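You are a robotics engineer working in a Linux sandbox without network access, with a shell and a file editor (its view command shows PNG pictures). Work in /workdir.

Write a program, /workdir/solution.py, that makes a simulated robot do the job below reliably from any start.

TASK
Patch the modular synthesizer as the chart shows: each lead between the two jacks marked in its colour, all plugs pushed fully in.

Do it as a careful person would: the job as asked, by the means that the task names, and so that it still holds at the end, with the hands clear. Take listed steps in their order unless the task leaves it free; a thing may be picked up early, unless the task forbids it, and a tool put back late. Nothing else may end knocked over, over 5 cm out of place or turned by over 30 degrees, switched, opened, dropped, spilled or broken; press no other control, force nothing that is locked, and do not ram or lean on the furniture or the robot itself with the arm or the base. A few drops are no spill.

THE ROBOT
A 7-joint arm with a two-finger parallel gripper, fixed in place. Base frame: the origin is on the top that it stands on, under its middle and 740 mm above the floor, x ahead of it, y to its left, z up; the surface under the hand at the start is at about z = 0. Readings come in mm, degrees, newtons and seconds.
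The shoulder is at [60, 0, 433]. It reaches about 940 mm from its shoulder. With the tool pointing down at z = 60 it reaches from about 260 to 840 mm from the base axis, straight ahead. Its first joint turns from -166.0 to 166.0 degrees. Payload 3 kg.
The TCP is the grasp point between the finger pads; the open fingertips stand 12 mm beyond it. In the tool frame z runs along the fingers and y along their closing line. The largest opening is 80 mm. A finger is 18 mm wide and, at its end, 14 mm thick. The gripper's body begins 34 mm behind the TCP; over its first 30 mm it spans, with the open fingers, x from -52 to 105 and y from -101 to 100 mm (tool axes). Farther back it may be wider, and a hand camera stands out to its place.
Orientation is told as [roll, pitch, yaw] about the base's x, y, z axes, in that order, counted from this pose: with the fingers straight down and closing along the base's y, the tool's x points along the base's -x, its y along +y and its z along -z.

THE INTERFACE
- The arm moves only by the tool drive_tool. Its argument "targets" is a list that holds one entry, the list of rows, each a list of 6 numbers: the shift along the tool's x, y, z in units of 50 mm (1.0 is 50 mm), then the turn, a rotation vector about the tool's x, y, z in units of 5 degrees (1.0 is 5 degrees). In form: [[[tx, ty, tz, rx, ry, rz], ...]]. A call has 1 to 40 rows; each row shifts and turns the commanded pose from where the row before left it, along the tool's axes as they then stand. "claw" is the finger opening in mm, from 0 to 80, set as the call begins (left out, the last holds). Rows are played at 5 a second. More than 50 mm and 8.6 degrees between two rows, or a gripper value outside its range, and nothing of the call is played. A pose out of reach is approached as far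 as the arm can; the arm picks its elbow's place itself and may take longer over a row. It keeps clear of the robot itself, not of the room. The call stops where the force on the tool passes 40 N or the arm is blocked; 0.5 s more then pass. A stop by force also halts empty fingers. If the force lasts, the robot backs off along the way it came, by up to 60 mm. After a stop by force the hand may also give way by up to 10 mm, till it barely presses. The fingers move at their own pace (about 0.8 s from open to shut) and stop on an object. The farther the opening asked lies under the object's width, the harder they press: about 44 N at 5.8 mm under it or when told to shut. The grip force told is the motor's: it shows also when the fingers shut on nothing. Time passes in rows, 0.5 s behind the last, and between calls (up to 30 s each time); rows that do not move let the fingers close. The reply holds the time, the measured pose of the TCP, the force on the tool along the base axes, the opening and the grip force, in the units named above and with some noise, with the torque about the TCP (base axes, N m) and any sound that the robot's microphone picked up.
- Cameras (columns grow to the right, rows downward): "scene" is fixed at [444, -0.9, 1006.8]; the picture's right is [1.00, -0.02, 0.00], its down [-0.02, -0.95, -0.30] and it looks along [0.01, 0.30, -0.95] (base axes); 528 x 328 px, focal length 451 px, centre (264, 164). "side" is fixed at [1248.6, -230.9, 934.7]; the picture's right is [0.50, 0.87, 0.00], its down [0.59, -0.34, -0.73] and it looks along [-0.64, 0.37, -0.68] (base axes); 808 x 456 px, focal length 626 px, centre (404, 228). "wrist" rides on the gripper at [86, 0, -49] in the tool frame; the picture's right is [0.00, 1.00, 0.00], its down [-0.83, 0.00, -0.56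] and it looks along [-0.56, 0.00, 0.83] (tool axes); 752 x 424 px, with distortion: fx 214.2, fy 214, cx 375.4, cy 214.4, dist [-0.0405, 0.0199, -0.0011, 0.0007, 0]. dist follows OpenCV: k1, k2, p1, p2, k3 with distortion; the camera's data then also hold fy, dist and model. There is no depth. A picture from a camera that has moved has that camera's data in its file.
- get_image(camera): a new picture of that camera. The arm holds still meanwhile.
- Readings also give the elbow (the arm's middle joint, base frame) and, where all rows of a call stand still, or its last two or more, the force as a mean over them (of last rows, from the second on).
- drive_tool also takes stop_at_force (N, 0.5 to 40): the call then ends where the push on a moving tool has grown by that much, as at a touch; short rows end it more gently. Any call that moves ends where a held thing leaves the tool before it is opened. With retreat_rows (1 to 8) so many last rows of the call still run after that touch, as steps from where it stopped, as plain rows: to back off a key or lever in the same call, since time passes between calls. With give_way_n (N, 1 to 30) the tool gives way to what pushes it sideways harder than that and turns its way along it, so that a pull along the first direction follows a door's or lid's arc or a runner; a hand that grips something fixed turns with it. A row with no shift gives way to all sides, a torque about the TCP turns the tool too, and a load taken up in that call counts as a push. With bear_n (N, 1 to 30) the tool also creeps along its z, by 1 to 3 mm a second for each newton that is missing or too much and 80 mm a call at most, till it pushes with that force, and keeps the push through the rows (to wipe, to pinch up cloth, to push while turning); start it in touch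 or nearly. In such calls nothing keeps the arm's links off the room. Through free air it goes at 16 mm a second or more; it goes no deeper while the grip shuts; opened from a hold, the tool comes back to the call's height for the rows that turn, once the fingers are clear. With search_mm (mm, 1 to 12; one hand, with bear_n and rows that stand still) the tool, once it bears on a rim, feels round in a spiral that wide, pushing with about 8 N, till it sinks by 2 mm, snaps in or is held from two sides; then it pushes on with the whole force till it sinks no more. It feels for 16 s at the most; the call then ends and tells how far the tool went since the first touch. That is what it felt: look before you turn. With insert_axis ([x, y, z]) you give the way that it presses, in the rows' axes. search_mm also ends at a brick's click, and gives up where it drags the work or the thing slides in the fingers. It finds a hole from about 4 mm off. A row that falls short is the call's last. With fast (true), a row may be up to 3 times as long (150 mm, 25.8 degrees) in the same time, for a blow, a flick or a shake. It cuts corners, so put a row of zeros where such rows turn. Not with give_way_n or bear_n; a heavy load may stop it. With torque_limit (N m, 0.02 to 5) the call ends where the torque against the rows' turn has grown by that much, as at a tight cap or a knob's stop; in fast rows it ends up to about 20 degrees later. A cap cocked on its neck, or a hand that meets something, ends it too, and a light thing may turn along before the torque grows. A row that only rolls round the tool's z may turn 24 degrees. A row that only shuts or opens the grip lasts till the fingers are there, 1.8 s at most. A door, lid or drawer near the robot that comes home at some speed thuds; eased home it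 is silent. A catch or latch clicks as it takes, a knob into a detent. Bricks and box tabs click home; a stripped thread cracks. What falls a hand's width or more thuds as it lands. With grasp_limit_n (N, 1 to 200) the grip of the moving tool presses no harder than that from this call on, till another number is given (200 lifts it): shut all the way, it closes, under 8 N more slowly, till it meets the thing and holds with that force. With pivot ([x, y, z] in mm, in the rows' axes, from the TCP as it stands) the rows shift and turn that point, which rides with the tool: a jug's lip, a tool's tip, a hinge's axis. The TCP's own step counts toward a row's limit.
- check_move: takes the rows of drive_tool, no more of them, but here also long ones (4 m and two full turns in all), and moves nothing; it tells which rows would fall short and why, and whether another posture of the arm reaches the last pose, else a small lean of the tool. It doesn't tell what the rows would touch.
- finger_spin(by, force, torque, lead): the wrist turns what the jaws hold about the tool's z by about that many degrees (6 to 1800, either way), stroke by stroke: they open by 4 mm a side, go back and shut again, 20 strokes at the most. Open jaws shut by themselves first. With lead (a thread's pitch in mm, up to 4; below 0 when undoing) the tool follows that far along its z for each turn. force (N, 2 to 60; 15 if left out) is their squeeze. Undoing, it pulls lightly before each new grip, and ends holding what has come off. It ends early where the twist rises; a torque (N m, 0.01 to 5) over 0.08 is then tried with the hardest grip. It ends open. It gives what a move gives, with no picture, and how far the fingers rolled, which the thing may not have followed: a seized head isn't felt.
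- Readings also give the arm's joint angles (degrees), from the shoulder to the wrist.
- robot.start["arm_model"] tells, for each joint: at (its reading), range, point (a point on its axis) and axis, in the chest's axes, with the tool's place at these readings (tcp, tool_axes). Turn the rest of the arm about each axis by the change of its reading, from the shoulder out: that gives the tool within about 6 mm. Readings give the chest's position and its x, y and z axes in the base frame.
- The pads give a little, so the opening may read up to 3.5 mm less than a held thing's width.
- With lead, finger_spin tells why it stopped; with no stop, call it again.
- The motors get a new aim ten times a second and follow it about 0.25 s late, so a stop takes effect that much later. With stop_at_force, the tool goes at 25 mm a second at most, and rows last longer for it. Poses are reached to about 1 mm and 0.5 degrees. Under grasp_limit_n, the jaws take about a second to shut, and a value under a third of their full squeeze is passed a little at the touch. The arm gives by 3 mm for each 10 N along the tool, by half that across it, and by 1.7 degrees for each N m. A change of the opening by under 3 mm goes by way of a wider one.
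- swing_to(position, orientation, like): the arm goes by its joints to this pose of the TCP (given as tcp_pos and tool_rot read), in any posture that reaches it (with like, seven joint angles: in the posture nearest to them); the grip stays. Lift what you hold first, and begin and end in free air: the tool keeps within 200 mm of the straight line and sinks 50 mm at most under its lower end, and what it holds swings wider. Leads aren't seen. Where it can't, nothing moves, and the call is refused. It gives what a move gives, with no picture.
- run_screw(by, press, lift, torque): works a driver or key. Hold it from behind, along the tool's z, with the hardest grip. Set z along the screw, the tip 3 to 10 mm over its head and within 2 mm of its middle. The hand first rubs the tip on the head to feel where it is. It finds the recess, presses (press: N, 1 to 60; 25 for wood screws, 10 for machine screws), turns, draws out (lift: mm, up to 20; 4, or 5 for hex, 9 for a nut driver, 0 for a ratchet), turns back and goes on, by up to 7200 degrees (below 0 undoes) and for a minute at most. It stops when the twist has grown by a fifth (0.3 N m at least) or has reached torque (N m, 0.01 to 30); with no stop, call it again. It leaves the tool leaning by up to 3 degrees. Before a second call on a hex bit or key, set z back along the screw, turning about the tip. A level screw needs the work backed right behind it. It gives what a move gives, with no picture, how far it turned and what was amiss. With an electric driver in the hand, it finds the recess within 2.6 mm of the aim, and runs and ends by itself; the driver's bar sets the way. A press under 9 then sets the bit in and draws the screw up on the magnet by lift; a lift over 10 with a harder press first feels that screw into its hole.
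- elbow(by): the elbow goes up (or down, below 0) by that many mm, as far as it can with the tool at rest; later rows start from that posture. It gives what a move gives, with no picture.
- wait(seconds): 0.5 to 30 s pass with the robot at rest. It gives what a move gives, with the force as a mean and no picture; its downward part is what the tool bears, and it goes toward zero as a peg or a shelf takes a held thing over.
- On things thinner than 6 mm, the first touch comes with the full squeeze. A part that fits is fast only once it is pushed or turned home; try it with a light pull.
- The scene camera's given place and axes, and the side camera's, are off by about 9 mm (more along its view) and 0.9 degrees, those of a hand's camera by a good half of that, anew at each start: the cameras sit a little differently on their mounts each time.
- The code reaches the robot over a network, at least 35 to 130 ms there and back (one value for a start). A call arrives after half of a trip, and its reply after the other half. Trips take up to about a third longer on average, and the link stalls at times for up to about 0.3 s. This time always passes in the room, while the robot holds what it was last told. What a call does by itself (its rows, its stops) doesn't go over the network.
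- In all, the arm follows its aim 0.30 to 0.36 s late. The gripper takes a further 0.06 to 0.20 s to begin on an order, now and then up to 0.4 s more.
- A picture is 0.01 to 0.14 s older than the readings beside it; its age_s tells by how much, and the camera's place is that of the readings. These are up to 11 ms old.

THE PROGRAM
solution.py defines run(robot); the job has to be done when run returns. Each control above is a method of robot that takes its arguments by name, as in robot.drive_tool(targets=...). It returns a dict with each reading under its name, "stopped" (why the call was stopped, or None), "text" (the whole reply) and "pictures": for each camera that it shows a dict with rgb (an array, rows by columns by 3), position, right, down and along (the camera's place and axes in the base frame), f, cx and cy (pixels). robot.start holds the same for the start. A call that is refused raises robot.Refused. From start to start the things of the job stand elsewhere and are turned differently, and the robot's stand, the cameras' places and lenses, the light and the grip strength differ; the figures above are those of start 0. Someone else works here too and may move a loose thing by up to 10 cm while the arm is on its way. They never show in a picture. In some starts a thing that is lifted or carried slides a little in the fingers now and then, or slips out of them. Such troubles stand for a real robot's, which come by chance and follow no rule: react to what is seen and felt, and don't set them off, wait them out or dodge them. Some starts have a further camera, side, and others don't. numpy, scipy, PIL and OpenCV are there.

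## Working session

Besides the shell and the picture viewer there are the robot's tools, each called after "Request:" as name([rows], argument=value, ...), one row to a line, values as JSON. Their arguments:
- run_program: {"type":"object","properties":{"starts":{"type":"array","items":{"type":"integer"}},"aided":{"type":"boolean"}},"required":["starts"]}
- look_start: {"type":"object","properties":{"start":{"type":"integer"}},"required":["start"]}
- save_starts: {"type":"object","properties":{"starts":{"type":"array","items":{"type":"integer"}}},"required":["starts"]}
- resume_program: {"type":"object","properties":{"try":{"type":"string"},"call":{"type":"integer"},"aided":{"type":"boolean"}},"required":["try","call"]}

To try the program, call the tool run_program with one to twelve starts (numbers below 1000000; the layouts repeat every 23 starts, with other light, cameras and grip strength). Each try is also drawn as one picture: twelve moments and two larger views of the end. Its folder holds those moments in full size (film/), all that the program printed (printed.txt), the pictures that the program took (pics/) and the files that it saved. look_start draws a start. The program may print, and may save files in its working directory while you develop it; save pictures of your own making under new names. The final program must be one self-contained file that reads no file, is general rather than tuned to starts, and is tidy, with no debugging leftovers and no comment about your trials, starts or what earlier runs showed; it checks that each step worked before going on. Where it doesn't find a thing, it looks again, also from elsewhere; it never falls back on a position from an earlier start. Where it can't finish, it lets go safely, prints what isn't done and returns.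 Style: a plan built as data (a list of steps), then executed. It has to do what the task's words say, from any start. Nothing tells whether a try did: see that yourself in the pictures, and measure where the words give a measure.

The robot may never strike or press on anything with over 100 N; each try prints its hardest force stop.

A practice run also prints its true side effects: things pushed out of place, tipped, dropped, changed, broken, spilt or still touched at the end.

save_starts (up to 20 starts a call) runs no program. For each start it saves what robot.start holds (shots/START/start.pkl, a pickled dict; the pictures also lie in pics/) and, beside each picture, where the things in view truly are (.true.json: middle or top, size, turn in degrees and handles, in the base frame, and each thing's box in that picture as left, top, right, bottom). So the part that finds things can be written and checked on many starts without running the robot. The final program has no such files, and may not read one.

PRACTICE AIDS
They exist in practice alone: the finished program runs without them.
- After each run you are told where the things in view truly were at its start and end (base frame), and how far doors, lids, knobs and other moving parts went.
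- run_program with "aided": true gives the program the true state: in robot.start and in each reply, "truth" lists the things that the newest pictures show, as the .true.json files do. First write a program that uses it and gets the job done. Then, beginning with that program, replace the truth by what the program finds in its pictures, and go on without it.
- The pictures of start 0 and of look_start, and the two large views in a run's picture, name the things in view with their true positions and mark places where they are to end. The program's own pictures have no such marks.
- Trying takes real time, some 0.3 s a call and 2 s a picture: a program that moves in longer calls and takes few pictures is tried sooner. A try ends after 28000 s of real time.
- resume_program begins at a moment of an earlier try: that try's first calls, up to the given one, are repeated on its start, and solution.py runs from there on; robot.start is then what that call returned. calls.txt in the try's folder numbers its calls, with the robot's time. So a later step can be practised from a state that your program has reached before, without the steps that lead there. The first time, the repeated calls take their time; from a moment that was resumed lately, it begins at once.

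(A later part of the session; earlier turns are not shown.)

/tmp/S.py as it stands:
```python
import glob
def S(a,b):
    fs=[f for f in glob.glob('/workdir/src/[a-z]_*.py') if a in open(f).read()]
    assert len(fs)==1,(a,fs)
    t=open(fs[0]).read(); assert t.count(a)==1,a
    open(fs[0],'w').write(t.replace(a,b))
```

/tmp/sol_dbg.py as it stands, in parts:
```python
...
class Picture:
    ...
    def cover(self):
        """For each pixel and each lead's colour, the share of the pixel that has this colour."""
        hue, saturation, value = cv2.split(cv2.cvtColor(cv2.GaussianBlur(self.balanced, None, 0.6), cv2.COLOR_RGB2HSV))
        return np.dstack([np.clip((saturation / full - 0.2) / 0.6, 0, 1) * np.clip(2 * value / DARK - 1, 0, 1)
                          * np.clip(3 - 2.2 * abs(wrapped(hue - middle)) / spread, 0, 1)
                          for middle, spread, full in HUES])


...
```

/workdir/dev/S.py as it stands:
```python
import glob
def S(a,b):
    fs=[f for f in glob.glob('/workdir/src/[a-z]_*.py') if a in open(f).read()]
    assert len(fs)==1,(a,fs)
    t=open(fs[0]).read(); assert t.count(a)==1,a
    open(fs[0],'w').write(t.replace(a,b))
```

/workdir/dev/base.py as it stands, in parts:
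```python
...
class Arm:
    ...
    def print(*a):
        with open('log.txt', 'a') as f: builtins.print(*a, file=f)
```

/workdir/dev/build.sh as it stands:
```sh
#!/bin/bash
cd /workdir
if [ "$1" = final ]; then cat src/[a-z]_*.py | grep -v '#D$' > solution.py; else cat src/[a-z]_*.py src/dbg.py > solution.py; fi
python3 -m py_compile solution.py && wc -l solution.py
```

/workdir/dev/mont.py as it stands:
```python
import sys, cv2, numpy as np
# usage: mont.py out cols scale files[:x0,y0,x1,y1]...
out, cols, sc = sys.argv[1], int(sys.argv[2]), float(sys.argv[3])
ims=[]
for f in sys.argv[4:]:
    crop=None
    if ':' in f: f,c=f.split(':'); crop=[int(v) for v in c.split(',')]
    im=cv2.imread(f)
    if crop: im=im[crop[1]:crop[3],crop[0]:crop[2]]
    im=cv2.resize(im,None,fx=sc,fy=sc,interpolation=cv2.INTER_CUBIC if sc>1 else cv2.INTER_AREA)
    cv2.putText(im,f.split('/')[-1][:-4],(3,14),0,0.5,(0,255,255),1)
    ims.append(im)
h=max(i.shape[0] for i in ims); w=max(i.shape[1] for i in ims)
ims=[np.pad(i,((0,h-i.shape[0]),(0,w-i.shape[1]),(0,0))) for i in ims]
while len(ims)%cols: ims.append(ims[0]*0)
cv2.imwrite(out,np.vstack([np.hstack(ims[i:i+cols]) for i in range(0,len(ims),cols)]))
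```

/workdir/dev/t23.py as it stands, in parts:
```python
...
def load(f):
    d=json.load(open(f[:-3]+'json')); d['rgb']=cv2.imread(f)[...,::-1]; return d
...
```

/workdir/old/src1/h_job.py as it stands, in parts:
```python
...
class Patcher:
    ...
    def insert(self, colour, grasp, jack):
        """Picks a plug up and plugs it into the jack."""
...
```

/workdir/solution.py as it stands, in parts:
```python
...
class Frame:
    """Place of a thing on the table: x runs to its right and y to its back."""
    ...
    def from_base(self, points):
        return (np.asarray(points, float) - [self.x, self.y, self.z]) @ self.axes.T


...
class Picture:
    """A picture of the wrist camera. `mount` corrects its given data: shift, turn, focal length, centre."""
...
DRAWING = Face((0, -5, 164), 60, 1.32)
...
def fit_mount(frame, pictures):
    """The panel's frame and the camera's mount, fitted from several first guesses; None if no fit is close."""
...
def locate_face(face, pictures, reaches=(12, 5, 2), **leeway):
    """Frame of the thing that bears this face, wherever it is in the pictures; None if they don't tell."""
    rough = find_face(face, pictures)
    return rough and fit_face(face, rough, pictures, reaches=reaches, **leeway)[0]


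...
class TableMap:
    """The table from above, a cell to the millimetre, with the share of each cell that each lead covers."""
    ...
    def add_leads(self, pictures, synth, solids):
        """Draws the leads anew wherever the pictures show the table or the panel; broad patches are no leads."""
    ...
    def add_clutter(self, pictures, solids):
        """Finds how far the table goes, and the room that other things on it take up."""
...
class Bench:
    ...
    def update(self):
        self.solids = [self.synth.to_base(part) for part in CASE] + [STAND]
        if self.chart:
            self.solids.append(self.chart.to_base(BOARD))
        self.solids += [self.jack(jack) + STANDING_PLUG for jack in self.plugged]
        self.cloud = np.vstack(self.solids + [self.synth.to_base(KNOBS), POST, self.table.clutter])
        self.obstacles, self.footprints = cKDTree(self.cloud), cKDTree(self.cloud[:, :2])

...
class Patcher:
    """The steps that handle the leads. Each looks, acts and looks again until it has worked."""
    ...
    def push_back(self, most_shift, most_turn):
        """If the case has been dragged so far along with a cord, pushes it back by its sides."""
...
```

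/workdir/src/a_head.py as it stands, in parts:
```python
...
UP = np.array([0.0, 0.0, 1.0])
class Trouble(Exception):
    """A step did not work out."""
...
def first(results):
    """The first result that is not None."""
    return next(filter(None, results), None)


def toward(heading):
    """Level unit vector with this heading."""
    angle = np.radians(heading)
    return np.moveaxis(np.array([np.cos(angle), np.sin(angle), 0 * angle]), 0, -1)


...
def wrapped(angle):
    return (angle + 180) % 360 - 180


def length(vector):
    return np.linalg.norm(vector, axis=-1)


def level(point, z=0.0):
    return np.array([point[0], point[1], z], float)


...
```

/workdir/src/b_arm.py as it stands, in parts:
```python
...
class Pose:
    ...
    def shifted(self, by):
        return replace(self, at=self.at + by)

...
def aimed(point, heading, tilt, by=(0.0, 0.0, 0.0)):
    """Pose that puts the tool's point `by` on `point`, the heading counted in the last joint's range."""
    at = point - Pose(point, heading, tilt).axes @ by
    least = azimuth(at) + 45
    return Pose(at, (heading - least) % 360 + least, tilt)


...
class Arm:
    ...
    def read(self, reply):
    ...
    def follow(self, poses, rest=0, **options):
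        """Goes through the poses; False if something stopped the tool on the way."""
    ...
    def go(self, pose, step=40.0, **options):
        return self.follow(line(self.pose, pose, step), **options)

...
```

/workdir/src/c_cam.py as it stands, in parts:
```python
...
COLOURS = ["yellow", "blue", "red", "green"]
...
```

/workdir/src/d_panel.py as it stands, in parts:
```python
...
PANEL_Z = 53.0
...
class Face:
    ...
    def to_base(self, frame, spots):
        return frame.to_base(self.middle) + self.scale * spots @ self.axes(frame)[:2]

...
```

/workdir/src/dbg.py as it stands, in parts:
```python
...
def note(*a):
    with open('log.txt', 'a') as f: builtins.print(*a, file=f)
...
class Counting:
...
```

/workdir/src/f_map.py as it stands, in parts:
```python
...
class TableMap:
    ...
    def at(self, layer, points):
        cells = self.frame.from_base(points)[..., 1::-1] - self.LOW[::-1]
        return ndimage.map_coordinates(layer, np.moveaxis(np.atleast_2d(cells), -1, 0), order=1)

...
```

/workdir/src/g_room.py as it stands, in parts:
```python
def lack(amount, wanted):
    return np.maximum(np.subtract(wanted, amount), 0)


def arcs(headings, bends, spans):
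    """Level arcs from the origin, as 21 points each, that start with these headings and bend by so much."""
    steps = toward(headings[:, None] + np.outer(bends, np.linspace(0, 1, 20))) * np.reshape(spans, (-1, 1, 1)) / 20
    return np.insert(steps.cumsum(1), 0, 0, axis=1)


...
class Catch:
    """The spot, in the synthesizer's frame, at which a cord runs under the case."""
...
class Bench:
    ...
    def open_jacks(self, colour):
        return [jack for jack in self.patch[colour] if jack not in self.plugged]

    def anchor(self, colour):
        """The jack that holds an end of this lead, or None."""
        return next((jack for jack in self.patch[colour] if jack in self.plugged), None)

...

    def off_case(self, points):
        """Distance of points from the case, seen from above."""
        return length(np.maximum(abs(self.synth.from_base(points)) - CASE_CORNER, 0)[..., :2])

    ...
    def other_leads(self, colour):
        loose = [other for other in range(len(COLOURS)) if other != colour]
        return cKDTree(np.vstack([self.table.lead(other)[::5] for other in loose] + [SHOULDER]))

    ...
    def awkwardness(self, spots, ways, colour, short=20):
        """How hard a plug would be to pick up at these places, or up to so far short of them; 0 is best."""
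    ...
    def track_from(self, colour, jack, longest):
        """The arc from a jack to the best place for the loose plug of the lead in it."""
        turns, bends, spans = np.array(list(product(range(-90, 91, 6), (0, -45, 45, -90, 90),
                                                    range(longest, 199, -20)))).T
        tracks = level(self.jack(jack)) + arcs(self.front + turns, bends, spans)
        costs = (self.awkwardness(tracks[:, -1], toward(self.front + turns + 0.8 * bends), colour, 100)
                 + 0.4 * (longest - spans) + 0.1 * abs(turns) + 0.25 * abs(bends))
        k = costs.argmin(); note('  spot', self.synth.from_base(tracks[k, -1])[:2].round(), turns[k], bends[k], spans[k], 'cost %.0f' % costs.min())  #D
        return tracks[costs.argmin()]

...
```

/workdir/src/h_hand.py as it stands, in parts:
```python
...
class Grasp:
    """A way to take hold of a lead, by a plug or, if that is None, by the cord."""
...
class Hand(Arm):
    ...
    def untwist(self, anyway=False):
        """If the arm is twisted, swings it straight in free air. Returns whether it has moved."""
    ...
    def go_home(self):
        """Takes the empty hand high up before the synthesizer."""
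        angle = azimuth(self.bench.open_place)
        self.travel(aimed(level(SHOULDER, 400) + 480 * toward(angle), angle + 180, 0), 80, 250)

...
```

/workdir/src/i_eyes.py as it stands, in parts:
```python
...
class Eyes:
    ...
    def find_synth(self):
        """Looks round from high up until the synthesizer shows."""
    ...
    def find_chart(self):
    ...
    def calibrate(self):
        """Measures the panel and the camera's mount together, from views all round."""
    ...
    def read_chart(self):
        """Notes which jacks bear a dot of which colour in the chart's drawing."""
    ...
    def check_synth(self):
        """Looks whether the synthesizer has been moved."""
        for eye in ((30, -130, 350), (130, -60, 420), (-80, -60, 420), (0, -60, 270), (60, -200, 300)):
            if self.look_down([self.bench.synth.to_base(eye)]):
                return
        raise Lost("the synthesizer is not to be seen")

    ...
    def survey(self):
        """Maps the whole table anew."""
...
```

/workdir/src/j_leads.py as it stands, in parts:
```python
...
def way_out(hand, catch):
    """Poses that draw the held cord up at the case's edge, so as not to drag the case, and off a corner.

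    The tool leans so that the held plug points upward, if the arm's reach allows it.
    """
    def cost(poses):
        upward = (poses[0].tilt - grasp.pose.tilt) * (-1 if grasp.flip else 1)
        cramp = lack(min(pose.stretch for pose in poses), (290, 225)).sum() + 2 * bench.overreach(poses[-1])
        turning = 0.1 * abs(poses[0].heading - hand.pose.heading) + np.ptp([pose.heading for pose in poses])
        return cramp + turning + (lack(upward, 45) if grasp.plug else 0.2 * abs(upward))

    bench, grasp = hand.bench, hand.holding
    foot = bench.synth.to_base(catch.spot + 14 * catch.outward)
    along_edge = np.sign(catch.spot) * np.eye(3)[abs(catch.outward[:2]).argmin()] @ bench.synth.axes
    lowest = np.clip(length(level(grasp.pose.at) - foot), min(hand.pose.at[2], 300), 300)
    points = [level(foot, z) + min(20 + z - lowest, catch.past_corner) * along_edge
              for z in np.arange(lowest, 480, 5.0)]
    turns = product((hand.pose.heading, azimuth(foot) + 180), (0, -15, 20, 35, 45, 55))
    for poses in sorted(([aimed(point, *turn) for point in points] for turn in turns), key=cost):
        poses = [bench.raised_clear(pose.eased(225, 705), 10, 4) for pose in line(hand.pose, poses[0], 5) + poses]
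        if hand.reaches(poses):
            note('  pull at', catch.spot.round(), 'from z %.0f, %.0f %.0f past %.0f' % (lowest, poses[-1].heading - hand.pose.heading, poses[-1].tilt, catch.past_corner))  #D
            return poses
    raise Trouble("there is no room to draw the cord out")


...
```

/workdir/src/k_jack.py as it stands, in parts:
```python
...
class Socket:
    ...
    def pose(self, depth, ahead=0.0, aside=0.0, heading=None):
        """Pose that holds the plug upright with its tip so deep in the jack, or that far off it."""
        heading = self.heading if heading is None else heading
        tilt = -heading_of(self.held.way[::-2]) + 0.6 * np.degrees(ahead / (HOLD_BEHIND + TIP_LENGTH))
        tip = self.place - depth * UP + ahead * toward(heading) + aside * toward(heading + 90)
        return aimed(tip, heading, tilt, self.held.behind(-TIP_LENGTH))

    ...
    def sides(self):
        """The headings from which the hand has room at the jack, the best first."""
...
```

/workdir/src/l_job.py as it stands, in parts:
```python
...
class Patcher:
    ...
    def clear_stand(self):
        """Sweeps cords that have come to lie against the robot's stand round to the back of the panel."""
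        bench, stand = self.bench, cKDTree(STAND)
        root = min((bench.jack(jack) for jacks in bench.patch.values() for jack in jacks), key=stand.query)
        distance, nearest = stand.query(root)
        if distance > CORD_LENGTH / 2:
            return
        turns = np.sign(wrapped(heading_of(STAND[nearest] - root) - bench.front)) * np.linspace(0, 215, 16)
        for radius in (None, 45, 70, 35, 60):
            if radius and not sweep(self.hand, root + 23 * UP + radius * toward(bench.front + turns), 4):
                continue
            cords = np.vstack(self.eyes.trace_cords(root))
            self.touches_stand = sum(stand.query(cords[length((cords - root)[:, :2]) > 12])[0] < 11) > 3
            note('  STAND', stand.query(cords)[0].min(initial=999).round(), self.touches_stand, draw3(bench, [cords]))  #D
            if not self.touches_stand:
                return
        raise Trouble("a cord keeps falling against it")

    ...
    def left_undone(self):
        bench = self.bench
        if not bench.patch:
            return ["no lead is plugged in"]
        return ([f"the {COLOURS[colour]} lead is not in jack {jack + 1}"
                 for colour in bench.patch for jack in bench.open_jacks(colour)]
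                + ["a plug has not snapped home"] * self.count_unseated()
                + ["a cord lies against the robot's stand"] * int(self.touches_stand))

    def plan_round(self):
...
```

```bash
cd /workdir && awk '$2>700 && $2<1330 && $4!="check_move"{printf "%s:%d%s ",$1,$2,substr($4,1,1)}' runs/046_start223/calls.txt; python3 - <<'EOF'
import sys,json,glob,numpy as np,cv2
sys.path.insert(0,'/workdir'); sys.path.insert(0,'/workdir/dev')
import solution as S
run='046_start223'
g=[(int(l.split()[0]),float(l.split()[1])) for l in open(f'runs/{run}/calls.txt') if 'get_image' in l]
f=sorted([x for x in glob.glob(f'runs/{run}/pics/*.png') if '/000_' not in x],key=lambda x:int(x.split('/')[-1].split('_')[0]))
def pic(x,m):
    d=json.load(open(x[:-4]+'.json')); d['rgb']=cv2.imread(x)[...,::-1]; return S.Picture(d,80,m)
ps=[pic(x,np.zeros(9)) for x in f[2:6]]
fr,m=S.fit_mount(S.Frame(274,-302,-92),ps); print('\n',fr,m.round(1))
for (c,t),x in zip(g,f):
    if 700<t<1330:
        r=S.locate_face(S.PANEL,[pic(x,m)])
        print(c,int(t),x.split('/')[-1][:3], r and np.round([r.x,r.y,r.yaw]).astype(int).tolist(),end=' | ')
EOF
```

```text
397:702d 398:704d 399:706d 401:710d 403:714d 406:717d 407:720d 408:723d 410:726d 411:728s 412:733s 413:734s 416:738d 417:738g 418:739d 419:742d 420:743d 421:748d 422:752d 423:754d 424:756d 426:760d 427:761g 429:763d 430:763g 431:766s 432:769s 434:775d 435:775g 437:777d 438:777g 440:780d 441:780g 443:782d 444:782g 446:785d 447:785g 449:787d 450:787g 453:794d 454:798d 455:801d 456:804d 457:806d 460:810d 461:811d 462:814d 465:816d 466:817d 467:826d 468:830d 469:832d 470:833d 472:837d 473:838g 475:841d 476:841g 478:844d 479:844g 481:847d 482:847g 484:849d 485:849g 487:854d 488:854g 490:857d 491:857g 493:860d 494:860g 496:866d 497:866g 499:868d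 500:869g 502:871d 503:871g 505:873d 506:874g 508:876d 509:876g 511:878d 512:879g 515:885d 516:889d 517:893d 518:895d 519:897d 522:900d 523:901d 524:904d 527:926d 528:933d 529:935d 530:937d 531:939d 533:944d 534:945g 536:948d 537:948g 539:950d 540:950g 543:954d 544:958d 545:962d 546:964d 547:966d 550:975d 551:982d 552:984d 553:986d 554:987d 556:991d 557:992g 559:994d 560:994g 561:997s 562:1000s 563:1001s 566:1009d 567:1013d 568:1016d 569:1018d 570:1020d 573:1025d 574:1032d 575:1034d 576:1036d 577:1038d 579:1042d 580:1042g 582:1045d 583:1045g 586:1049d 587:1049g 589:1052d 590:1052g 593:1054d 594:1058d 595:1061d 596:1063d 597:1066d 599:1071d 602:1074d 603:1074g 604:1076d 605:1078d 606:1079d 607:1083d 608:1084d 609:1085d 610:1089d 611:1090d 612:1091d 613:1095d 614:1096d 615:1097d 616:1098d 617:1099d 618:1104d 619:1108d 620:1110d 621:1112d 633:1118d 634:1118g 636:1120d 637:1120g 639:1122d 640:1122g 642:1124d 643:1124g 645:1131d 646:1132g 648:1134d 649:1134g 651:1138d 652:1139g 654:1142d 655:1142g 657:1145d 658:1145g 662:1153d 663:1157d 664:1162d 665:1167d 667:1170d 668:1170g 672:1175d 673:1179d 674:1184d 675:1189d 677:1192d 678:1192g 682:1198d 683:1202d 684:1207d 685:1212d 687:1215d 688:1215g 692:1220d 693:1224d 694:1230d 695:1234d 697:1238d 698:1238g 702:1243d 703:1247d 704:1252d 705:1257d 707:1260d 708:1260g 712:1265d 713:1269d 714:1275d 715:1279d 717:1283d 718:1283g 720:1286d 721:1286g 723:1288d 724:1289g 727:1294d 728:1294g 730:1296d 731:1296g 734:1298d 735:1303d 736:1306d 737:1308d 738:1311d 740:1315d 741:1316s 742:1318s 743:1320s 746:1325d 747:1325g 748:1327d 749:1329d 
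 Frame(x=np.float64(273.48159262038314), y=np.float64(-302.4693064286358), yaw=np.float64(-91.74190353491808), z=np.float64(-0.6186854675579994)) [ 0.8 -4.4  3.1 -0.2 -0.4  0.2 -0.1  0.3 -0.4]
417 738 468 None | 427 761 479 None | 430 763 482 None | 435 775 487 [292, -296, -100] | 438 777 490 None | 441 780 493 None | 444 782 496 None | 447 785 499 [292, -297, -100] | 450 787 502 None | 473 838 526 [292, -296, -100] | 476 841 529 None | 479 844 532 None | 482 847 536 None | 485 849 539 [292, -296, -100] | 488 854 542 None | 491 857 545 None | 494 860 548 None | 497 866 551 [292, -296, -100] | 500 869 554 None | 503 871 557 None | 506 874 560 None | 509 876 563 None | 512 879 566 None | 534 945 590 [329, -291, -114] | 537 948 593 None | 540 950 596 None | 557 992 614 None | 560 994 617 None | 580 1042 638 None | 583 1045 641 None | 587 1049 645 None | 590 1052 648 None | 603 1074 661 None | 634 1118 693 None | 637 1120 696 None | 640 1122 699 None | 643 1124 702 None | 646 1132 705 None | 649 1134 708 [329, -290, -114] | 652 1139 711 None | 655 1142 714 None | 658 1145 717 None | 668 1170 728 [329, -291, -114] | 678 1192 738 [329, -291, -114] | 688 1215 748 [329, -291, -114] | 698 1238 759 [329, -291, -114] | 708 1260 769 [329, -291, -114] | 718 1283 779 [329, -291, -114] | 721 1286 783 None | 724 1289 786 None | 728 1294 790 None | 731 1296 793 None | 747 1325 809 None | 
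```

```bash
cd /workdir && P=runs/046_start223/pics; ls runs/046_start223/film; python3 dev/mont.py v/a.png 2 0.9 $P/487_wrist.png $P/526_wrist.png $P/560_wrist.png $(ls runs/046_start223/film/*.png | sed -n 9p) $P/590_wrist.png $P/728_wrist.png
```

```text
00_0s.png
01_50s.png
02_86s.png
03_147s.png
04_240s.png
05_377s.png
06_525s.png
07_720s.png
08_889s.png
09_1099s.png
10_1286s.png
11_1512s.png
```

View /workdir/v/a.png

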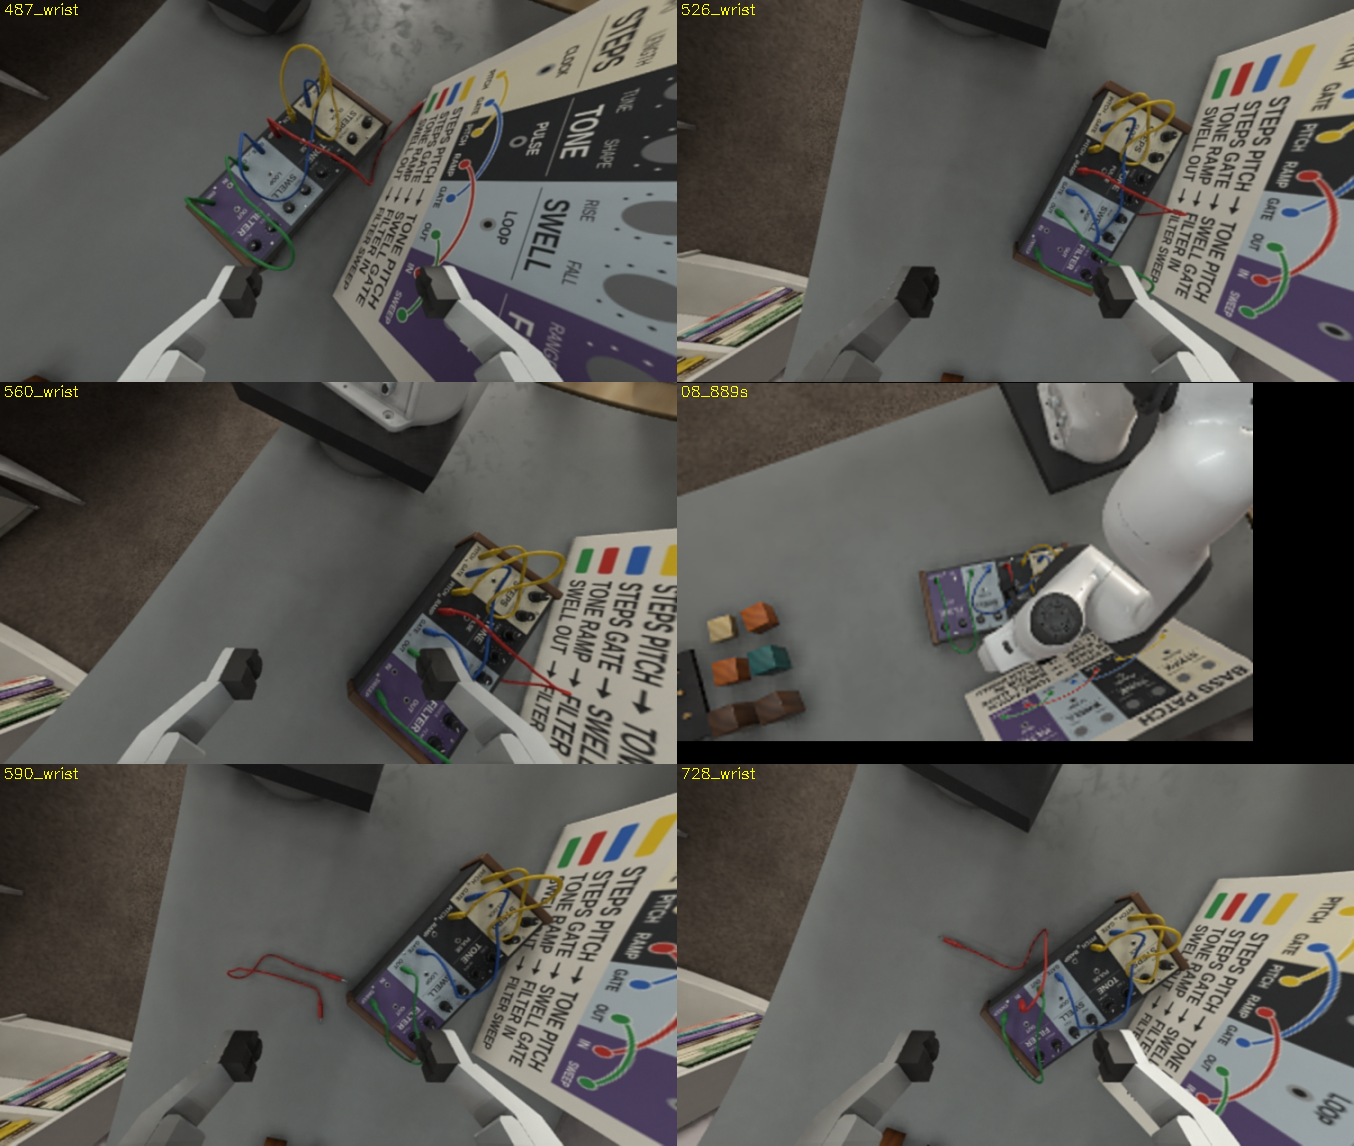

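```bash
cd /workdir && python3 - <<'EOF'
import glob,re
n=0
for f in sorted(glob.glob('runs/0[234]*/log.txt')):
    if int(f.split('/')[1][:3])<26: continue
    L=open(f).read().splitlines()
    for i,l in enumerate(L):
        if l.startswith('  spot'):
            n+=1
            xy=[float(v) for v in l.split('[')[1].split(']')[0].split()]
            if xy[1]>-110:
                nx=[m for m in L[i+1:] if ' open [' in m][:1]; j=L.index(nx[0]) if nx else i
                print(f.split('/')[1].replace('start',''),int(f.split('start')[1].split('/')[0])%23,re.sub(' +',' ',l),'|',re.sub(r' t=.*','',nx[0]).replace(', ',',')[:50] if nx else '', '|', re.sub(' +',' ',L[j+1])[:28])
print(n)
EOF
```

```text
026_57 11  spot [-379. 8.] -78 -45 305 cost 45 | blue open [4] [([-269,19,7],-84,-7)] |  taken at [-0.6 -0.1 -1.2] z
026_57 11  spot [-442. -46.] -90 0 320 cost 42 | blue open [4] [([-69,10,58],67,0)] |  grasp yellow plug [-388. -3
026_57 11  spot [-390. 4.] -78 -45 280 cost 63 | yellow open [2] [([-389,10,4],-131,-2)] |  grasp yellow plug [-378. 1.
026_57 11  spot [-327. 15.] -84 -45 220 cost 90 | yellow open [2] [([-327,13,5],-126,-7)] |  leaning skew 27 44.0
029_59 13  spot [-336. -79.] -84 0 320 cost 8 | red open [6] [([-310,-61,5],-67,0)] |  untwist [338.4 163.4 218.3]
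029_62 16  spot [-287. 31.] -66 -90 240 cost 123 | blue open [4] [([-273,25,4],-70,-4)] |  leaning skew -9 40.0
029_69 0  spot [-323. -46.] -90 0 305 cost 10 | red open [6] [([-230,6,7],-76,-8)] |  grasp red plug [-216. 10. 1
029_69 0  spot [-338. -46.] -90 0 320 cost 9 | red open [6] [([-341,-48,4],-66,0)] |  taken at [-0.2 0.1 -0.1] z 
029_69 0  spot [-391. -78.] -84 0 305 cost 13 | blue open [1,4] [([-13,-219,4],-74,0),([296,-51,4] |  taken at [-0.1 1. 0. ] z 15
033_69 0  spot [-442. -46.] -90 0 320 cost 26 | yellow open [2] [([-302,-30,7],-53,0)] |  grasp yellow plug [-297. -2
035_77 8  spot [319. -60.] 42 90 300 cost 58 | green open [7] [([329,-59,4],95,0)] |  leaning skew 27 44.0
037_105 13  spot [-393. -46.] -90 0 305 cost 15 | blue open [1,4] [([37,-244,5],-59,0),([336,-168,3] |  taken at [ 1. -0.1 -1. ] z 
037_108 16  spot [-321. -78.] -84 0 305 cost 15 | red open [6] [([-226,65,6],-145,0)] |  untwist [337. 27.3 219. ] [
037_108 16  spot [-336. -79.] -84 0 320 cost 16 | red open [6] [([-341,-93,4],-59,0)] |  untwist [339.2 74.2 213.6] 
322
```

```bash
cd /workdir && cat > dev/off223.py <<'EOF'
import sys,json,glob,numpy as np,cv2,pickle
sys.path.insert(0,'/workdir')
import solution as S
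from solution import *
run='046_start223'
g=[int(l.split()[0]) for l in open(f'runs/{run}/calls.txt') if 'get_image' in l]
f=sorted([x for x in glob.glob(f'runs/{run}/pics/*.png') if '/000_' not in x],key=lambda x:int(x.split('/')[-1].split('_')[0]))
F=dict(zip(g,f)); m=np.array([0.8,-4.4,3.1,-0.2,-0.4,0.2,-0.1,0.3,-0.4])
def pic(c):
    x=F[c]; d=json.load(open(x[:-4]+'.json')); d['rgb']=cv2.imread(x)[...,::-1]; return S.Picture(d,80,m)
class R:
    start=pickle.load(open('shots/16/start.pkl','rb')); Refused=KeyError
    def check_move(s,**k): return {}
def make(synth,calls,plugged):
    P=Patcher(R()); b=P.bench; b.synth=Frame(*synth); b.home=Frame(273.5,-302.5,-91.7); b.chart=locate_face(DRAWING,[pic(g[1])])
    b.patch={0:[0,2],1:[1,4],2:[3,6],3:[5,7]}; b.plugged=set(plugged); b.table=TableMap(b.synth); b.update()
    ps=[pic(c) for c in calls]; b.table.add_leads(ps,b.synth,b.solids); b.table.add_clutter(ps,b.solids); b.update(); return P
EOF
python3 - <<'EOF'
exec(open('/workdir/dev/off223.py').read())
P=make((329,-291,-114),[646,649,652,655,658],[0,1,2,4,5,6,7]); b=P.bench; print(b.chart)
def travel(goal,*a,**k): print('travel',b.synth.from_base(goal.at).round(),goal.heading,goal.tilt); raise SystemExit
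P.hand.travel=travel; P.hand.untwist=lambda *a,**k:False
P.push_back(45,27)
EOF
```

```text
Frame(x=np.float64(530.0249115601395), y=np.float64(-222.97872056328043), yaw=np.float64(-86.25464693959375), z=np.float64(-0.002174412650443705))
travel [-188.   -0.  148.] 150.0 0
```

```bash
cd /workdir && cat > solution.py <<'EOF'
def run(robot):
    s = robot.start
    print({k: s.get(k) for k in ("tcp_pos", "tool_rot", "wrist_force", "grip_width", "stopped", "heard")})
    robot.get_image(camera="wrist"); robot.get_image(camera="scene")
EOF
cp solution.py dev/probe.py
```

```text
(no output)
```

Request:
resume_program(try="046_start223", call=522, aided=true)

```text
start 223: the program ran to its end; ended at 923 s after 2 calls; force stops 0; side effects: none; picture: runs/047_start223/film.png
truly, at the start (base frame, mm): yellow patch lead middle [206.0, -120.0, 2.0]; yellow plug middle [100.0, -170.0, 5.0], turned 125.0 degrees; yellow plug middle [123.0, -203.0, 5.0], turned 125.0 degrees; blue patch lead middle [270.0, -550.0, 2.0]; blue plug middle [155.0, -575.0, 5.0], turned 112.0 degrees; blue plug middle [170.0, -612.0, 5.0], turned 112.0 degrees; red patch lead middle [342.0, 89.0, 2.0]; red plug middle [225.0, 77.0, 5.0], turned 106.0 degrees; red plug middle [236.0, 38.0, 5.0], turned 106.0 degrees; green patch lead middle [170.0, -488.0, 2.0]; green plug middle [68.0, -430.0, 5.0], turned 70.0 degrees; green plug middle [55.0, -468.0, 5.0], turned 70.0 degrees; modular synthesizer middle [274.0, -302.0, 34.0], turned -92.0 degrees
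truly, at the end (base frame, mm): yellow patch lead middle [269.0, -238.0, 66.0]; yellow plug middle [268.0, -167.0, 63.0], turned 92.0 degrees; yellow plug middle [132.0, -293.0, 5.0], turned -110.0 degrees; blue patch lead middle [295.0, -282.0, 92.0]; blue plug middle [244.0, -305.0, 65.0], turned -127.0 degrees; blue plug middle [262.0, -202.0, 66.0], turned 105.0 degrees; red patch lead middle [348.0, -283.0, 51.0]; red plug middle [250.0, -271.0, 63.0], turned 87.0 degrees; red plug middle [410.0, -159.0, 5.0], turned 156.0 degrees; green patch lead middle [302.0, -391.0, 110.0]; green plug middle [238.0, -340.0, 63.0], turned 80.0 degrees; green plug middle [226.0, -409.0, 63.0], turned 144.0 degrees; orange block middle [162.0, -760.0, 30.0], turned -85.0 degrees; teal block middle [252.0, -760.0, 45.0], turned -91.0 degrees; cream block middle [152.0, -840.0, 15.0], turned -95.0 degrees; brown block middle [342.0, -760.0, 60.0], turned -86.0 degrees
{'tcp_pos': [105.9, -629.6, 292.1], 'tool_rot': [0.5, 34.2, 155.4], 'wrist_force': [0.2, -0.6, 0.3], 'grip_width': 0.0, 'stopped': None, 'heard': None}
```

Request:
resume_program(try="046_start223", call=524, aided=true)

```text
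start 223: the program ran to its end; ended at 925 s after 2 calls; force stops 0; side effects: none; picture: runs/048_start223/film.png
truly, at the start (base frame, mm): yellow patch lead middle [206.0, -120.0, 2.0]; yellow plug middle [100.0, -170.0, 5.0], turned 125.0 degrees; yellow plug middle [123.0, -203.0, 5.0], turned 125.0 degrees; blue patch lead middle [270.0, -550.0, 2.0]; blue plug middle [155.0, -575.0, 5.0], turned 112.0 degrees; blue plug middle [170.0, -612.0, 5.0], turned 112.0 degrees; red patch lead middle [342.0, 89.0, 2.0]; red plug middle [225.0, 77.0, 5.0], turned 106.0 degrees; red plug middle [236.0, 38.0, 5.0], turned 106.0 degrees; green patch lead middle [170.0, -488.0, 2.0]; green plug middle [68.0, -430.0, 5.0], turned 70.0 degrees; green plug middle [55.0, -468.0, 5.0], turned 70.0 degrees; modular synthesizer middle [274.0, -302.0, 34.0], turned -92.0 degrees
truly, at the end (base frame, mm): yellow patch lead middle [269.0, -238.0, 66.0]; yellow plug middle [268.0, -167.0, 63.0], turned 92.0 degrees; yellow plug middle [132.0, -293.0, 5.0], turned -110.0 degrees; blue patch lead middle [295.0, -282.0, 92.0]; blue plug middle [244.0, -305.0, 65.0], turned -127.0 degrees; blue plug middle [262.0, -202.0, 66.0], turned 105.0 degrees; red patch lead middle [348.0, -283.0, 51.0]; red plug middle [250.0, -271.0, 63.0], turned 87.0 degrees; red plug middle [410.0, -159.0, 5.0], turned 156.0 degrees; green patch lead middle [302.0, -391.0, 110.0]; green plug middle [238.0, -340.0, 63.0], turned 80.0 degrees; green plug middle [226.0, -409.0, 63.0], turned 144.0 degrees; orange block middle [162.0, -760.0, 30.0], turned -85.0 degrees; teal block middle [252.0, -760.0, 45.0], turned -91.0 degrees; cream block middle [152.0, -840.0, 15.0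], turned -95.0 degrees; brown block middle [342.0, -760.0, 60.0], turned -86.0 degrees
{'tcp_pos': [101.9, -629.7, 302.8], 'tool_rot': [-0.1, 33.7, 155.1], 'wrist_force': [0.2, -0.6, 0.3], 'grip_width': 0.0, 'stopped': None, 'heard': None}
```

Request:
resume_program(try="046_start223", call=664, aided=true)

```text
start 223: the program ran to its end; ended at 1140 s after 2 calls; force stops 2, the hardest at 48 N; side effects: none; picture: runs/049_start223/film.png
truly, at the start (base frame, mm): yellow patch lead middle [206.0, -120.0, 2.0]; yellow plug middle [100.0, -170.0, 5.0], turned 125.0 degrees; yellow plug middle [123.0, -203.0, 5.0], turned 125.0 degrees; blue patch lead middle [270.0, -550.0, 2.0]; blue plug middle [155.0, -575.0, 5.0], turned 112.0 degrees; blue plug middle [170.0, -612.0, 5.0], turned 112.0 degrees; red patch lead middle [342.0, 89.0, 2.0]; red plug middle [225.0, 77.0, 5.0], turned 106.0 degrees; red plug middle [236.0, 38.0, 5.0], turned 106.0 degrees; green patch lead middle [170.0, -488.0, 2.0]; green plug middle [68.0, -430.0, 5.0], turned 70.0 degrees; green plug middle [55.0, -468.0, 5.0], turned 70.0 degrees; modular synthesizer middle [274.0, -302.0, 34.0], turned -92.0 degrees
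truly, at the end (base frame, mm): yellow patch lead middle [272.0, -237.0, 65.0]; yellow plug middle [277.0, -162.0, 63.0], turned 94.0 degrees; yellow plug middle [130.0, -293.0, 5.0], turned -106.0 degrees; blue patch lead middle [308.0, -276.0, 92.0]; blue plug middle [258.0, -301.0, 65.0], turned -125.0 degrees; blue plug middle [272.0, -197.0, 66.0], turned 107.0 degrees; red patch lead middle [359.0, -281.0, 52.0]; red plug middle [263.0, -266.0, 63.0], turned 89.0 degrees; red plug middle [411.0, -157.0, 5.0], turned 160.0 degrees; green patch lead middle [317.0, -393.0, 74.0]; green plug middle [253.0, -335.0, 63.0], turned 84.0 degrees; green plug middle [243.0, -405.0, 63.0], turned 146.0 degrees; modular synthesizer middle [306.0, -290.0, 34.0], turned -98.0 degrees; orange block middle [162.0, -760.0, 30.0], turned -85.0 degrees; teal block middle [252.0, -760.0, 45.0], turned -91.0 degrees; brown block middle [342.0, -760.0, 60.0], turned -86.0 degrees
{'tcp_pos': [193.9, -432.2, 57.0], 'tool_rot': [-8.7, -49.1, -9.1], 'wrist_force': [0.2, -0.6, 0.3], 'grip_width': 0.0, 'stopped': None, 'heard': None}
```

```bash
cd /workdir && dev/build.sh; grep -A16 'def sweep' src/j_leads.py | cut -c1-200; grep -A24 'def push_back' src/l_job.py | cut -c1-200; grep -A22 'def travel' src/h_hand.py | tail -9 | cut -c1-200;  grep -A18 'def let_go' src/l_job.py | cut -c1-160; for f in $(grep -l UNPLUG runs/0[234]*/log.txt); do echo "# $f"; grep -A14 UNPLUG $f | grep -E 'UNPLUG|heard|TROUBLE|open \[' | sed -E 's/\[(-?[0-9.]+, ){6}-?[0-9.]+\]//; s/ +/ /g; s/, /,/g' | cut -c1-80 | head -6; done | tail -50
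```

```text
2179 solution.py
def sweep(hand, points, force, beyond=(0, 0, 0)):
    """Draws the shut fingers through the points and on `beyond` them, up to this force. False if they have no room."""
    for rise, tilt, heading in product((0, 20, 42), (0, 20, 35), range(0, 360, 15)):
        start = Grasp(0, aimed(points[0] + rise * UP, heading, tilt), 0, heading)
        poses = [start.pose.shifted(point - points[0]) for point in points]
        last = poses[-1].shifted(beyond)
        if hand.is_open(start, np.inf, poses) and hand.can_reach(0, *start.approach, *poses, last, height=150):
            hand.travel(start.approach[0], 0, 150)
            with suppress(Trouble):
                if hand.go(start.pose, 5, stop_at_force=4):
                    hand.follow(through([hand.pose, *poses, last], 3), stop_at_force=force)
            note('  SWEEP', rise, tilt, heading, length(hand.pose.at - last.at), hand.force, hand.stopped, hand.joints)  #D
            hand.go(hand.pose.drawn_back(90).shifted(-0.1 * np.array(beyond)).eased(), 5, stop_at_force=force)
            return True
    return False


    def push_back(self, most_shift, most_turn):
        """If the case has been dragged so far along with a cord, pushes it back by its sides."""
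        def push(spot, inward, shift):
            note('  PUSH', spot, shift)  #D
            return sweep(self.hand, [spot - 20 * inward, spot - 8 * inward], 25, (shift + 6) * inward)

        bench = self.bench
        spots = np.array([(-120, -83, 26), (120, -83, 26), (168, 0, 26), (120, 83, 26), (-120, 83, 26), (-168, 0, 26)])
        for _ in range(6):
            synth, home = bench.synth, bench.home
            if (np.hypot(synth.x - home.x, synth.y - home.y) < most_shift
                    and abs(wrapped(synth.yaw - home.yaw)) < most_turn):
                return
            self.hand.untwist()
            inward = toward(synth.yaw + np.array([90, 90, 180, 270, 270, 0]))
            shifts = ((home.to_base(spots) - synth.to_base(spots)) * inward).sum(1)
            if not any(push(synth.to_base(spots[side]), inward[side], shifts[side])
                       for side in np.argsort(-shifts) if shifts[side] > 12):
                break
            self.eyes.check_synth()
        raise Trouble("the fingers cannot push it far enough")

    def pick_up(self, colour, grasp):
        """Takes a plug with the tool leaning. Returns it in tool axes."""
        hand = self.hand
        if not self.follow(poses, rest=1, **options):
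            trouble = Trouble(f"the hand was stopped on its way ({self.stopped})")
            passed = length([pose.at - self.pose.at for pose in poses]).argmin()
            self.follow(poses[passed::-1][:7])
            raise trouble

    def untwist(self, anyway=False):
        """If the arm is twisted, swings it straight in free air. Returns whether it has moved."""
        bench, pose, joints = self.bench, self.pose, self.joints
    def let_go(self):
        """Frees the hand after a trouble, putting down what it still holds."""
        hand = self.hand
        if hand.holding and hand.opening > 0.4:
            try:
                hand.go(hand.pose.shifted(25 * UP), 3, stop_at_force=20)
                self.put_down()
            except Trouble as trouble:  #D
                note('  TROUBLE in let_go', trouble); hand.set_down()  #D
            except Trouble:
                hand.set_down()
        else:
            hand.release(max(hand.opening + 4, 16) if hand.opening < 70 else 80)
            with suppress(Trouble):
                hand.go(hand.pose.drawn_back(30), 10, stop_at_force=10)

    def persist(self, colour, attempt, times):
        """Repeats an attempt on a lead until it returns True."""
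        reason = "it keeps lying badly"
 TROUBLE in let_go the robot refused a move (it found no way there; nothing move
blue open [1,4] [([-46,-130,8],-22,-1),([112,-155,3],57,-5)] t=760 call=413 map1
 TROUBLE the fingers missed the lead t=773 call=419
# runs/020_start20/log.txt
 UNPLUG 5
 heard pop call 591
# runs/021_start16/log.txt
 UNPLUG 3
 heard pop call 475
# runs/022_start31/log.txt
 UNPLUG 0
 heard pop call 210
 UNPLUG 6
 heard pop call 805
 heard pop call 810
 TROUBLE the plug has shifted in the fingers t=1224 call=821
# runs/026_start57/log.txt
 UNPLUG 1
 heard pop call 882
# runs/028_start59/log.txt
 UNPLUG 3
 heard pop call 245
 heard snap call 267
red open [6] [([-3,-223,6],27,-2)] t=480 call=275 map07
# runs/028_start66/log.txt
 UNPLUG 0
 TROUBLE the hand cannot get at the jack t=649 call=366
yellow open [2] [([30,-148,8],-3,0)] t=661 call=378 map13
 UNPLUG 0
 TROUBLE the hand cannot get at the jack t=677 call=389
yellow open [2] [([30,-148,7],-3,0)] t=688 call=401 map14
# runs/029_start64/log.txt
 UNPLUG 1
 heard pop call 501
 UNPLUG 1
 heard pop call 692
# runs/029_start69/log.txt
 UNPLUG 1
 heard pop call 388
 heard pop call 391
 heard thud call 393
 UNPLUG 0
 TROUBLE the hand cannot get at the jack t=1083 call=704
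# runs/033_start69/log.txt
 UNPLUG 0
 TROUBLE the arm fell short of a pose t=1154 call=104
yellow open [2] [([-54,-28,57],46,0)] t=1181 call=130 map03
 UNPLUG 0
 TROUBLE the arm fell short of a pose t=1217 call=158
yellow open [2] [([-54,-29,57],42,0)] t=1244 call=184 map05
```

```bash
cd /workdir && python3 - <<'EOF'
exec(open('/workdir/dev/off223.py').read())
S.note=lambda *a:None
P=make((273.5,-302.5,-91.7),[27,30,33,36,39],[]); b=P.bench
b.table.cover[:]=0
for syn in [(292,-296,-100),(273.5,-302.5,-91.7),(221,-304,-89)]:
  b.synth=Frame(*syn); b.update()
  for jack in (0,3,7):
    longest=305
    turns, bends, spans = np.array(list(product(range(-90, 91, 6), (0, -45, 45, -90, 90), range(longest, 199, -20)))).T
    tracks = level(b.jack(jack)) + arcs(b.front + turns, bends, spans)
    costs = (b.awkwardness(tracks[:, -1], toward(b.front + turns + 0.8 * bends), 2, 100) + 0.4 * (longest - spans) + 0.1 * abs(turns) + 0.25 * abs(bends))
    e=b.synth.from_base(tracks[:,-1]); k=costs.argmin(); c2=costs+1000*(e[:,1]>-130); j=c2.argmin()
    print(syn,jack,e[k,:2].round(),round(costs[k]),'front:',e[j,:2].round(),round(costs[j]),turns[j],bends[j])
EOF
```

```text
(292, -296, -100) 0 [  25. -274.] 31 front: [  25. -274.] 31 78 -90
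(292, -296, -100) 3 [  14. -349.] 22 front: [  14. -349.] 22 6 0
(292, -296, -100) 7 [ 122. -351.] 0 front: [ 122. -351.] 0 0 0
(273.5, -302.5, -91.7) 0 [ -25. -299.] 39 front: [ -25. -299.] 39 66 -90
(273.5, -302.5, -91.7) 3 [ -41. -341.] 21 front: [ -41. -341.] 21 18 -45
(273.5, -302.5, -91.7) 7 [ 123. -351.] 0 front: [ 123. -351.] 0 0 0
(221, -304, -89) 0 [ -52. -308.] 50 front: [ -52. -308.] 50 60 -90
(221, -304, -89) 3 [  25. -314.] 28 front: [  25. -314.] 28 54 -90
(221, -304, -89) 7 [ -30. -310.] 3 front: [ -30. -310.] 3 -30 0
```

```bash
cd /workdir && python3 - <<'EOF'
exec(open('/workdir/dev/S.py').read())
# loose ends stay in front
S("        loose = [other for other in range(len(COLOURS)) if other != colour]\n",
  "        loose = [other for other in self.patch if other != colour and self.open_jacks(other)]\n")
S("""                 + 0.4 * (longest - spans) + 0.1 * abs(turns) + 0.25 * abs(bends))
""","""                 + lack(-self.synth.from_base(tracks[:, -1])[:, 1], 150)
                 + 0.4 * (longest - spans) + 0.1 * abs(turns) + 0.25 * abs(bends))
""")
S('''"""The arc from a jack to the best place for the loose plug of the lead in it."""''',
  '''"""The arc from a jack to the best place, before the case, for the loose plug of the lead in it."""''')
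# taut cord
S("""        if not self.follow(poses, rest=1, **options):
            trouble = Trouble(f"the hand was stopped on its way ({self.stopped})")
            passed = length([pose.at - self.pose.at for pose in poses]).argmin()
            self.follow(poses[passed::-1][:7])
""","""        way = [self.pose] + poses
        if not self.follow(poses, rest=1, **options):
            trouble = Trouble(f"the hand was stopped on its way ({self.stopped})")
            passed = length([pose.at - self.pose.at for pose in way]).argmin()
            self.follow(way[passed::-1][:7])
""")
S("""    bench, grasp = hand.bench, hand.holding
    jack = bench.anchor(grasp.colour)
""","""    if length(hand.force) > 4:
        raise Trouble("the cord is taut")
    bench, grasp = hand.bench, hand.holding
    jack = bench.anchor(grasp.colour)
""")
S("""                hand.go(hand.pose.shifted(25 * UP), 3, stop_at_force=20)
""","""                if hand.pose.at[2] < PANEL_Z + 65:
                    hand.go(hand.pose.shifted(25 * UP), 3, stop_at_force=20)
""")
# pushing back
S("""    for rise, tilt, heading in product((0, 20, 42), (0, 20, 35), range(0, 360, 15)):
        start = Grasp(0, aimed(points[0] + rise * UP, heading, tilt), 0, heading)""",
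"""    for rise, tilt, heading in product(rises, (0, 20, 35), range(0, 360, 15)):
        start = Grasp(0, aimed(points[0] + rise * UP, heading, tilt), 0, heading)""")
S('''def sweep(hand, points, force, beyond=(0, 0, 0)):
    """Draws the shut fingers through the points and on `beyond` them, up to this force. False if they have no room."""''',
'''def sweep(hand, points, rises, force, beyond=(0, 0, 0)):
    """Draws the shut fingers over the points and on `beyond` them, up to this force.

    They keep to the first of the `rises` at which they have room; False if there is none.
    """''')
S("sweep(self.hand, root + 23 * UP + radius * toward(bench.front + turns), 4)","sweep(self.hand, root + radius * toward(bench.front + turns), (23, 43, 65), 4)")
t=open('src/l_job.py').read()
a=t.index("    def push_back"); b=t.index("    def pick_up")
t=t[:a]+'''    def push_back(self, most_shift, most_turn):
        """If the case has been dragged so far along with a cord, pushes it back by its sides."""
        def push(side):
            spot, way = synth.to_base(spots[side]), inward[side]
            note('  PUSH', spots[side], shifts[side])  #D
            return sweep(self.hand, [spot - 20 * way, spot - 8 * way], (26, 42, 54), 34, (shifts[side] + 6) * way)

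        bench, useless = self.bench, []
        spots = np.array([(x, y, 0) for x in range(-120, 121, 60) for y in (-83, 83)] + [(-168, 0, 0), (168, 0, 0)])
        for _ in range(8):
            if not bench.has_moved(most_shift, most_turn):
                return
            self.hand.untwist()
            synth = bench.synth
            inward = np.array([-Catch(spot).outward for spot in spots]) @ synth.axes
            shifts = ((bench.home.to_base(spots) - synth.to_base(spots)) * inward).sum(1)
            shifts[useless] = 0
            side = next((side for side in np.argsort(-shifts) if shifts[side] > 12 and push(side)), None)
            if side is None:
                break
            self.eyes.check_synth()
            if bench.synth is synth:
                useless.append(side)
        raise Trouble("the fingers cannot push it far enough")

'''+t[b:]
open('src/l_job.py','w').write(t)
S("""    def off_case(self, points):""",'''    def has_moved(self, shift, turn):
        """Whether the synthesizer stands farther than this from where it stood at first."""
        synth, home = self.synth, self.home
        return np.hypot(synth.x - home.x, synth.y - home.y) > shift or abs(wrapped(synth.yaw - home.yaw)) > turn

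    def off_case(self, points):''')
S("""                + ["a cord lies against the robot's stand"] * int(self.touches_stand))""",
"""                + ["a cord lies against the robot's stand"] * int(self.touches_stand)
                + ["the synthesizer is out of its place"] * int(bench.has_moved(50, 30)))""")
EOF
dev/build.sh; python3 - <<'EOF'
exec(open('/workdir/dev/off223.py').read())
S.note=print
P=make((329,-291,-114),[646,649,652,655,658],[0,1,2,4,5,6,7]); b=P.bench
def travel(goal,*a,**k): print('travel',b.synth.from_base(goal.at).round(),goal.heading,goal.tilt); raise SystemExit
P.hand.travel=travel; P.hand.untwist=lambda *a,**k:False
print(P.left_undone())
P.push_back(45,27)
EOF
cat > dev/pushtest.py <<'EOF'

def run(robot):
    robot=Counting(robot); P=Patcher(robot); e=P.eyes; b=P.bench
    e.find_synth(); e.find_chart(); e.calibrate(); e.read_chart(); e.survey()
    h=b.home
    for d,t in (((30,50,0),-15),((0,0,0),0)):
        b.home=Frame(*h.to_base(d)[:2],h.yaw+t)
        try: P.push_back(20,10)
        except Trouble as x: note('FAILED',x)
        note('AT',h.from_base((b.synth.x,b.synth.y,0)),b.synth.yaw-h.yaw)
    P.hand.go_home()
EOF
cat dev/pushtest.py >> solution.py
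```

```text
2196 solution.py
['the red lead is not in jack 4', 'a plug has not snapped home', 'a plug has not snapped home', 'a plug has not snapped home', 'a plug has not snapped home', 'a plug has not snapped home', 'a plug has not snapped home', 'a plug has not snapped home', 'the synthesizer is out of its place']
  PUSH [-120   83    0] 97.76663402125331
  PUSH [-60  83   0] 74.99926444951305
  PUSH [ 0 83  0] 52.23189487777273
travel [ -0. 103. 122.] 165.0 0
```

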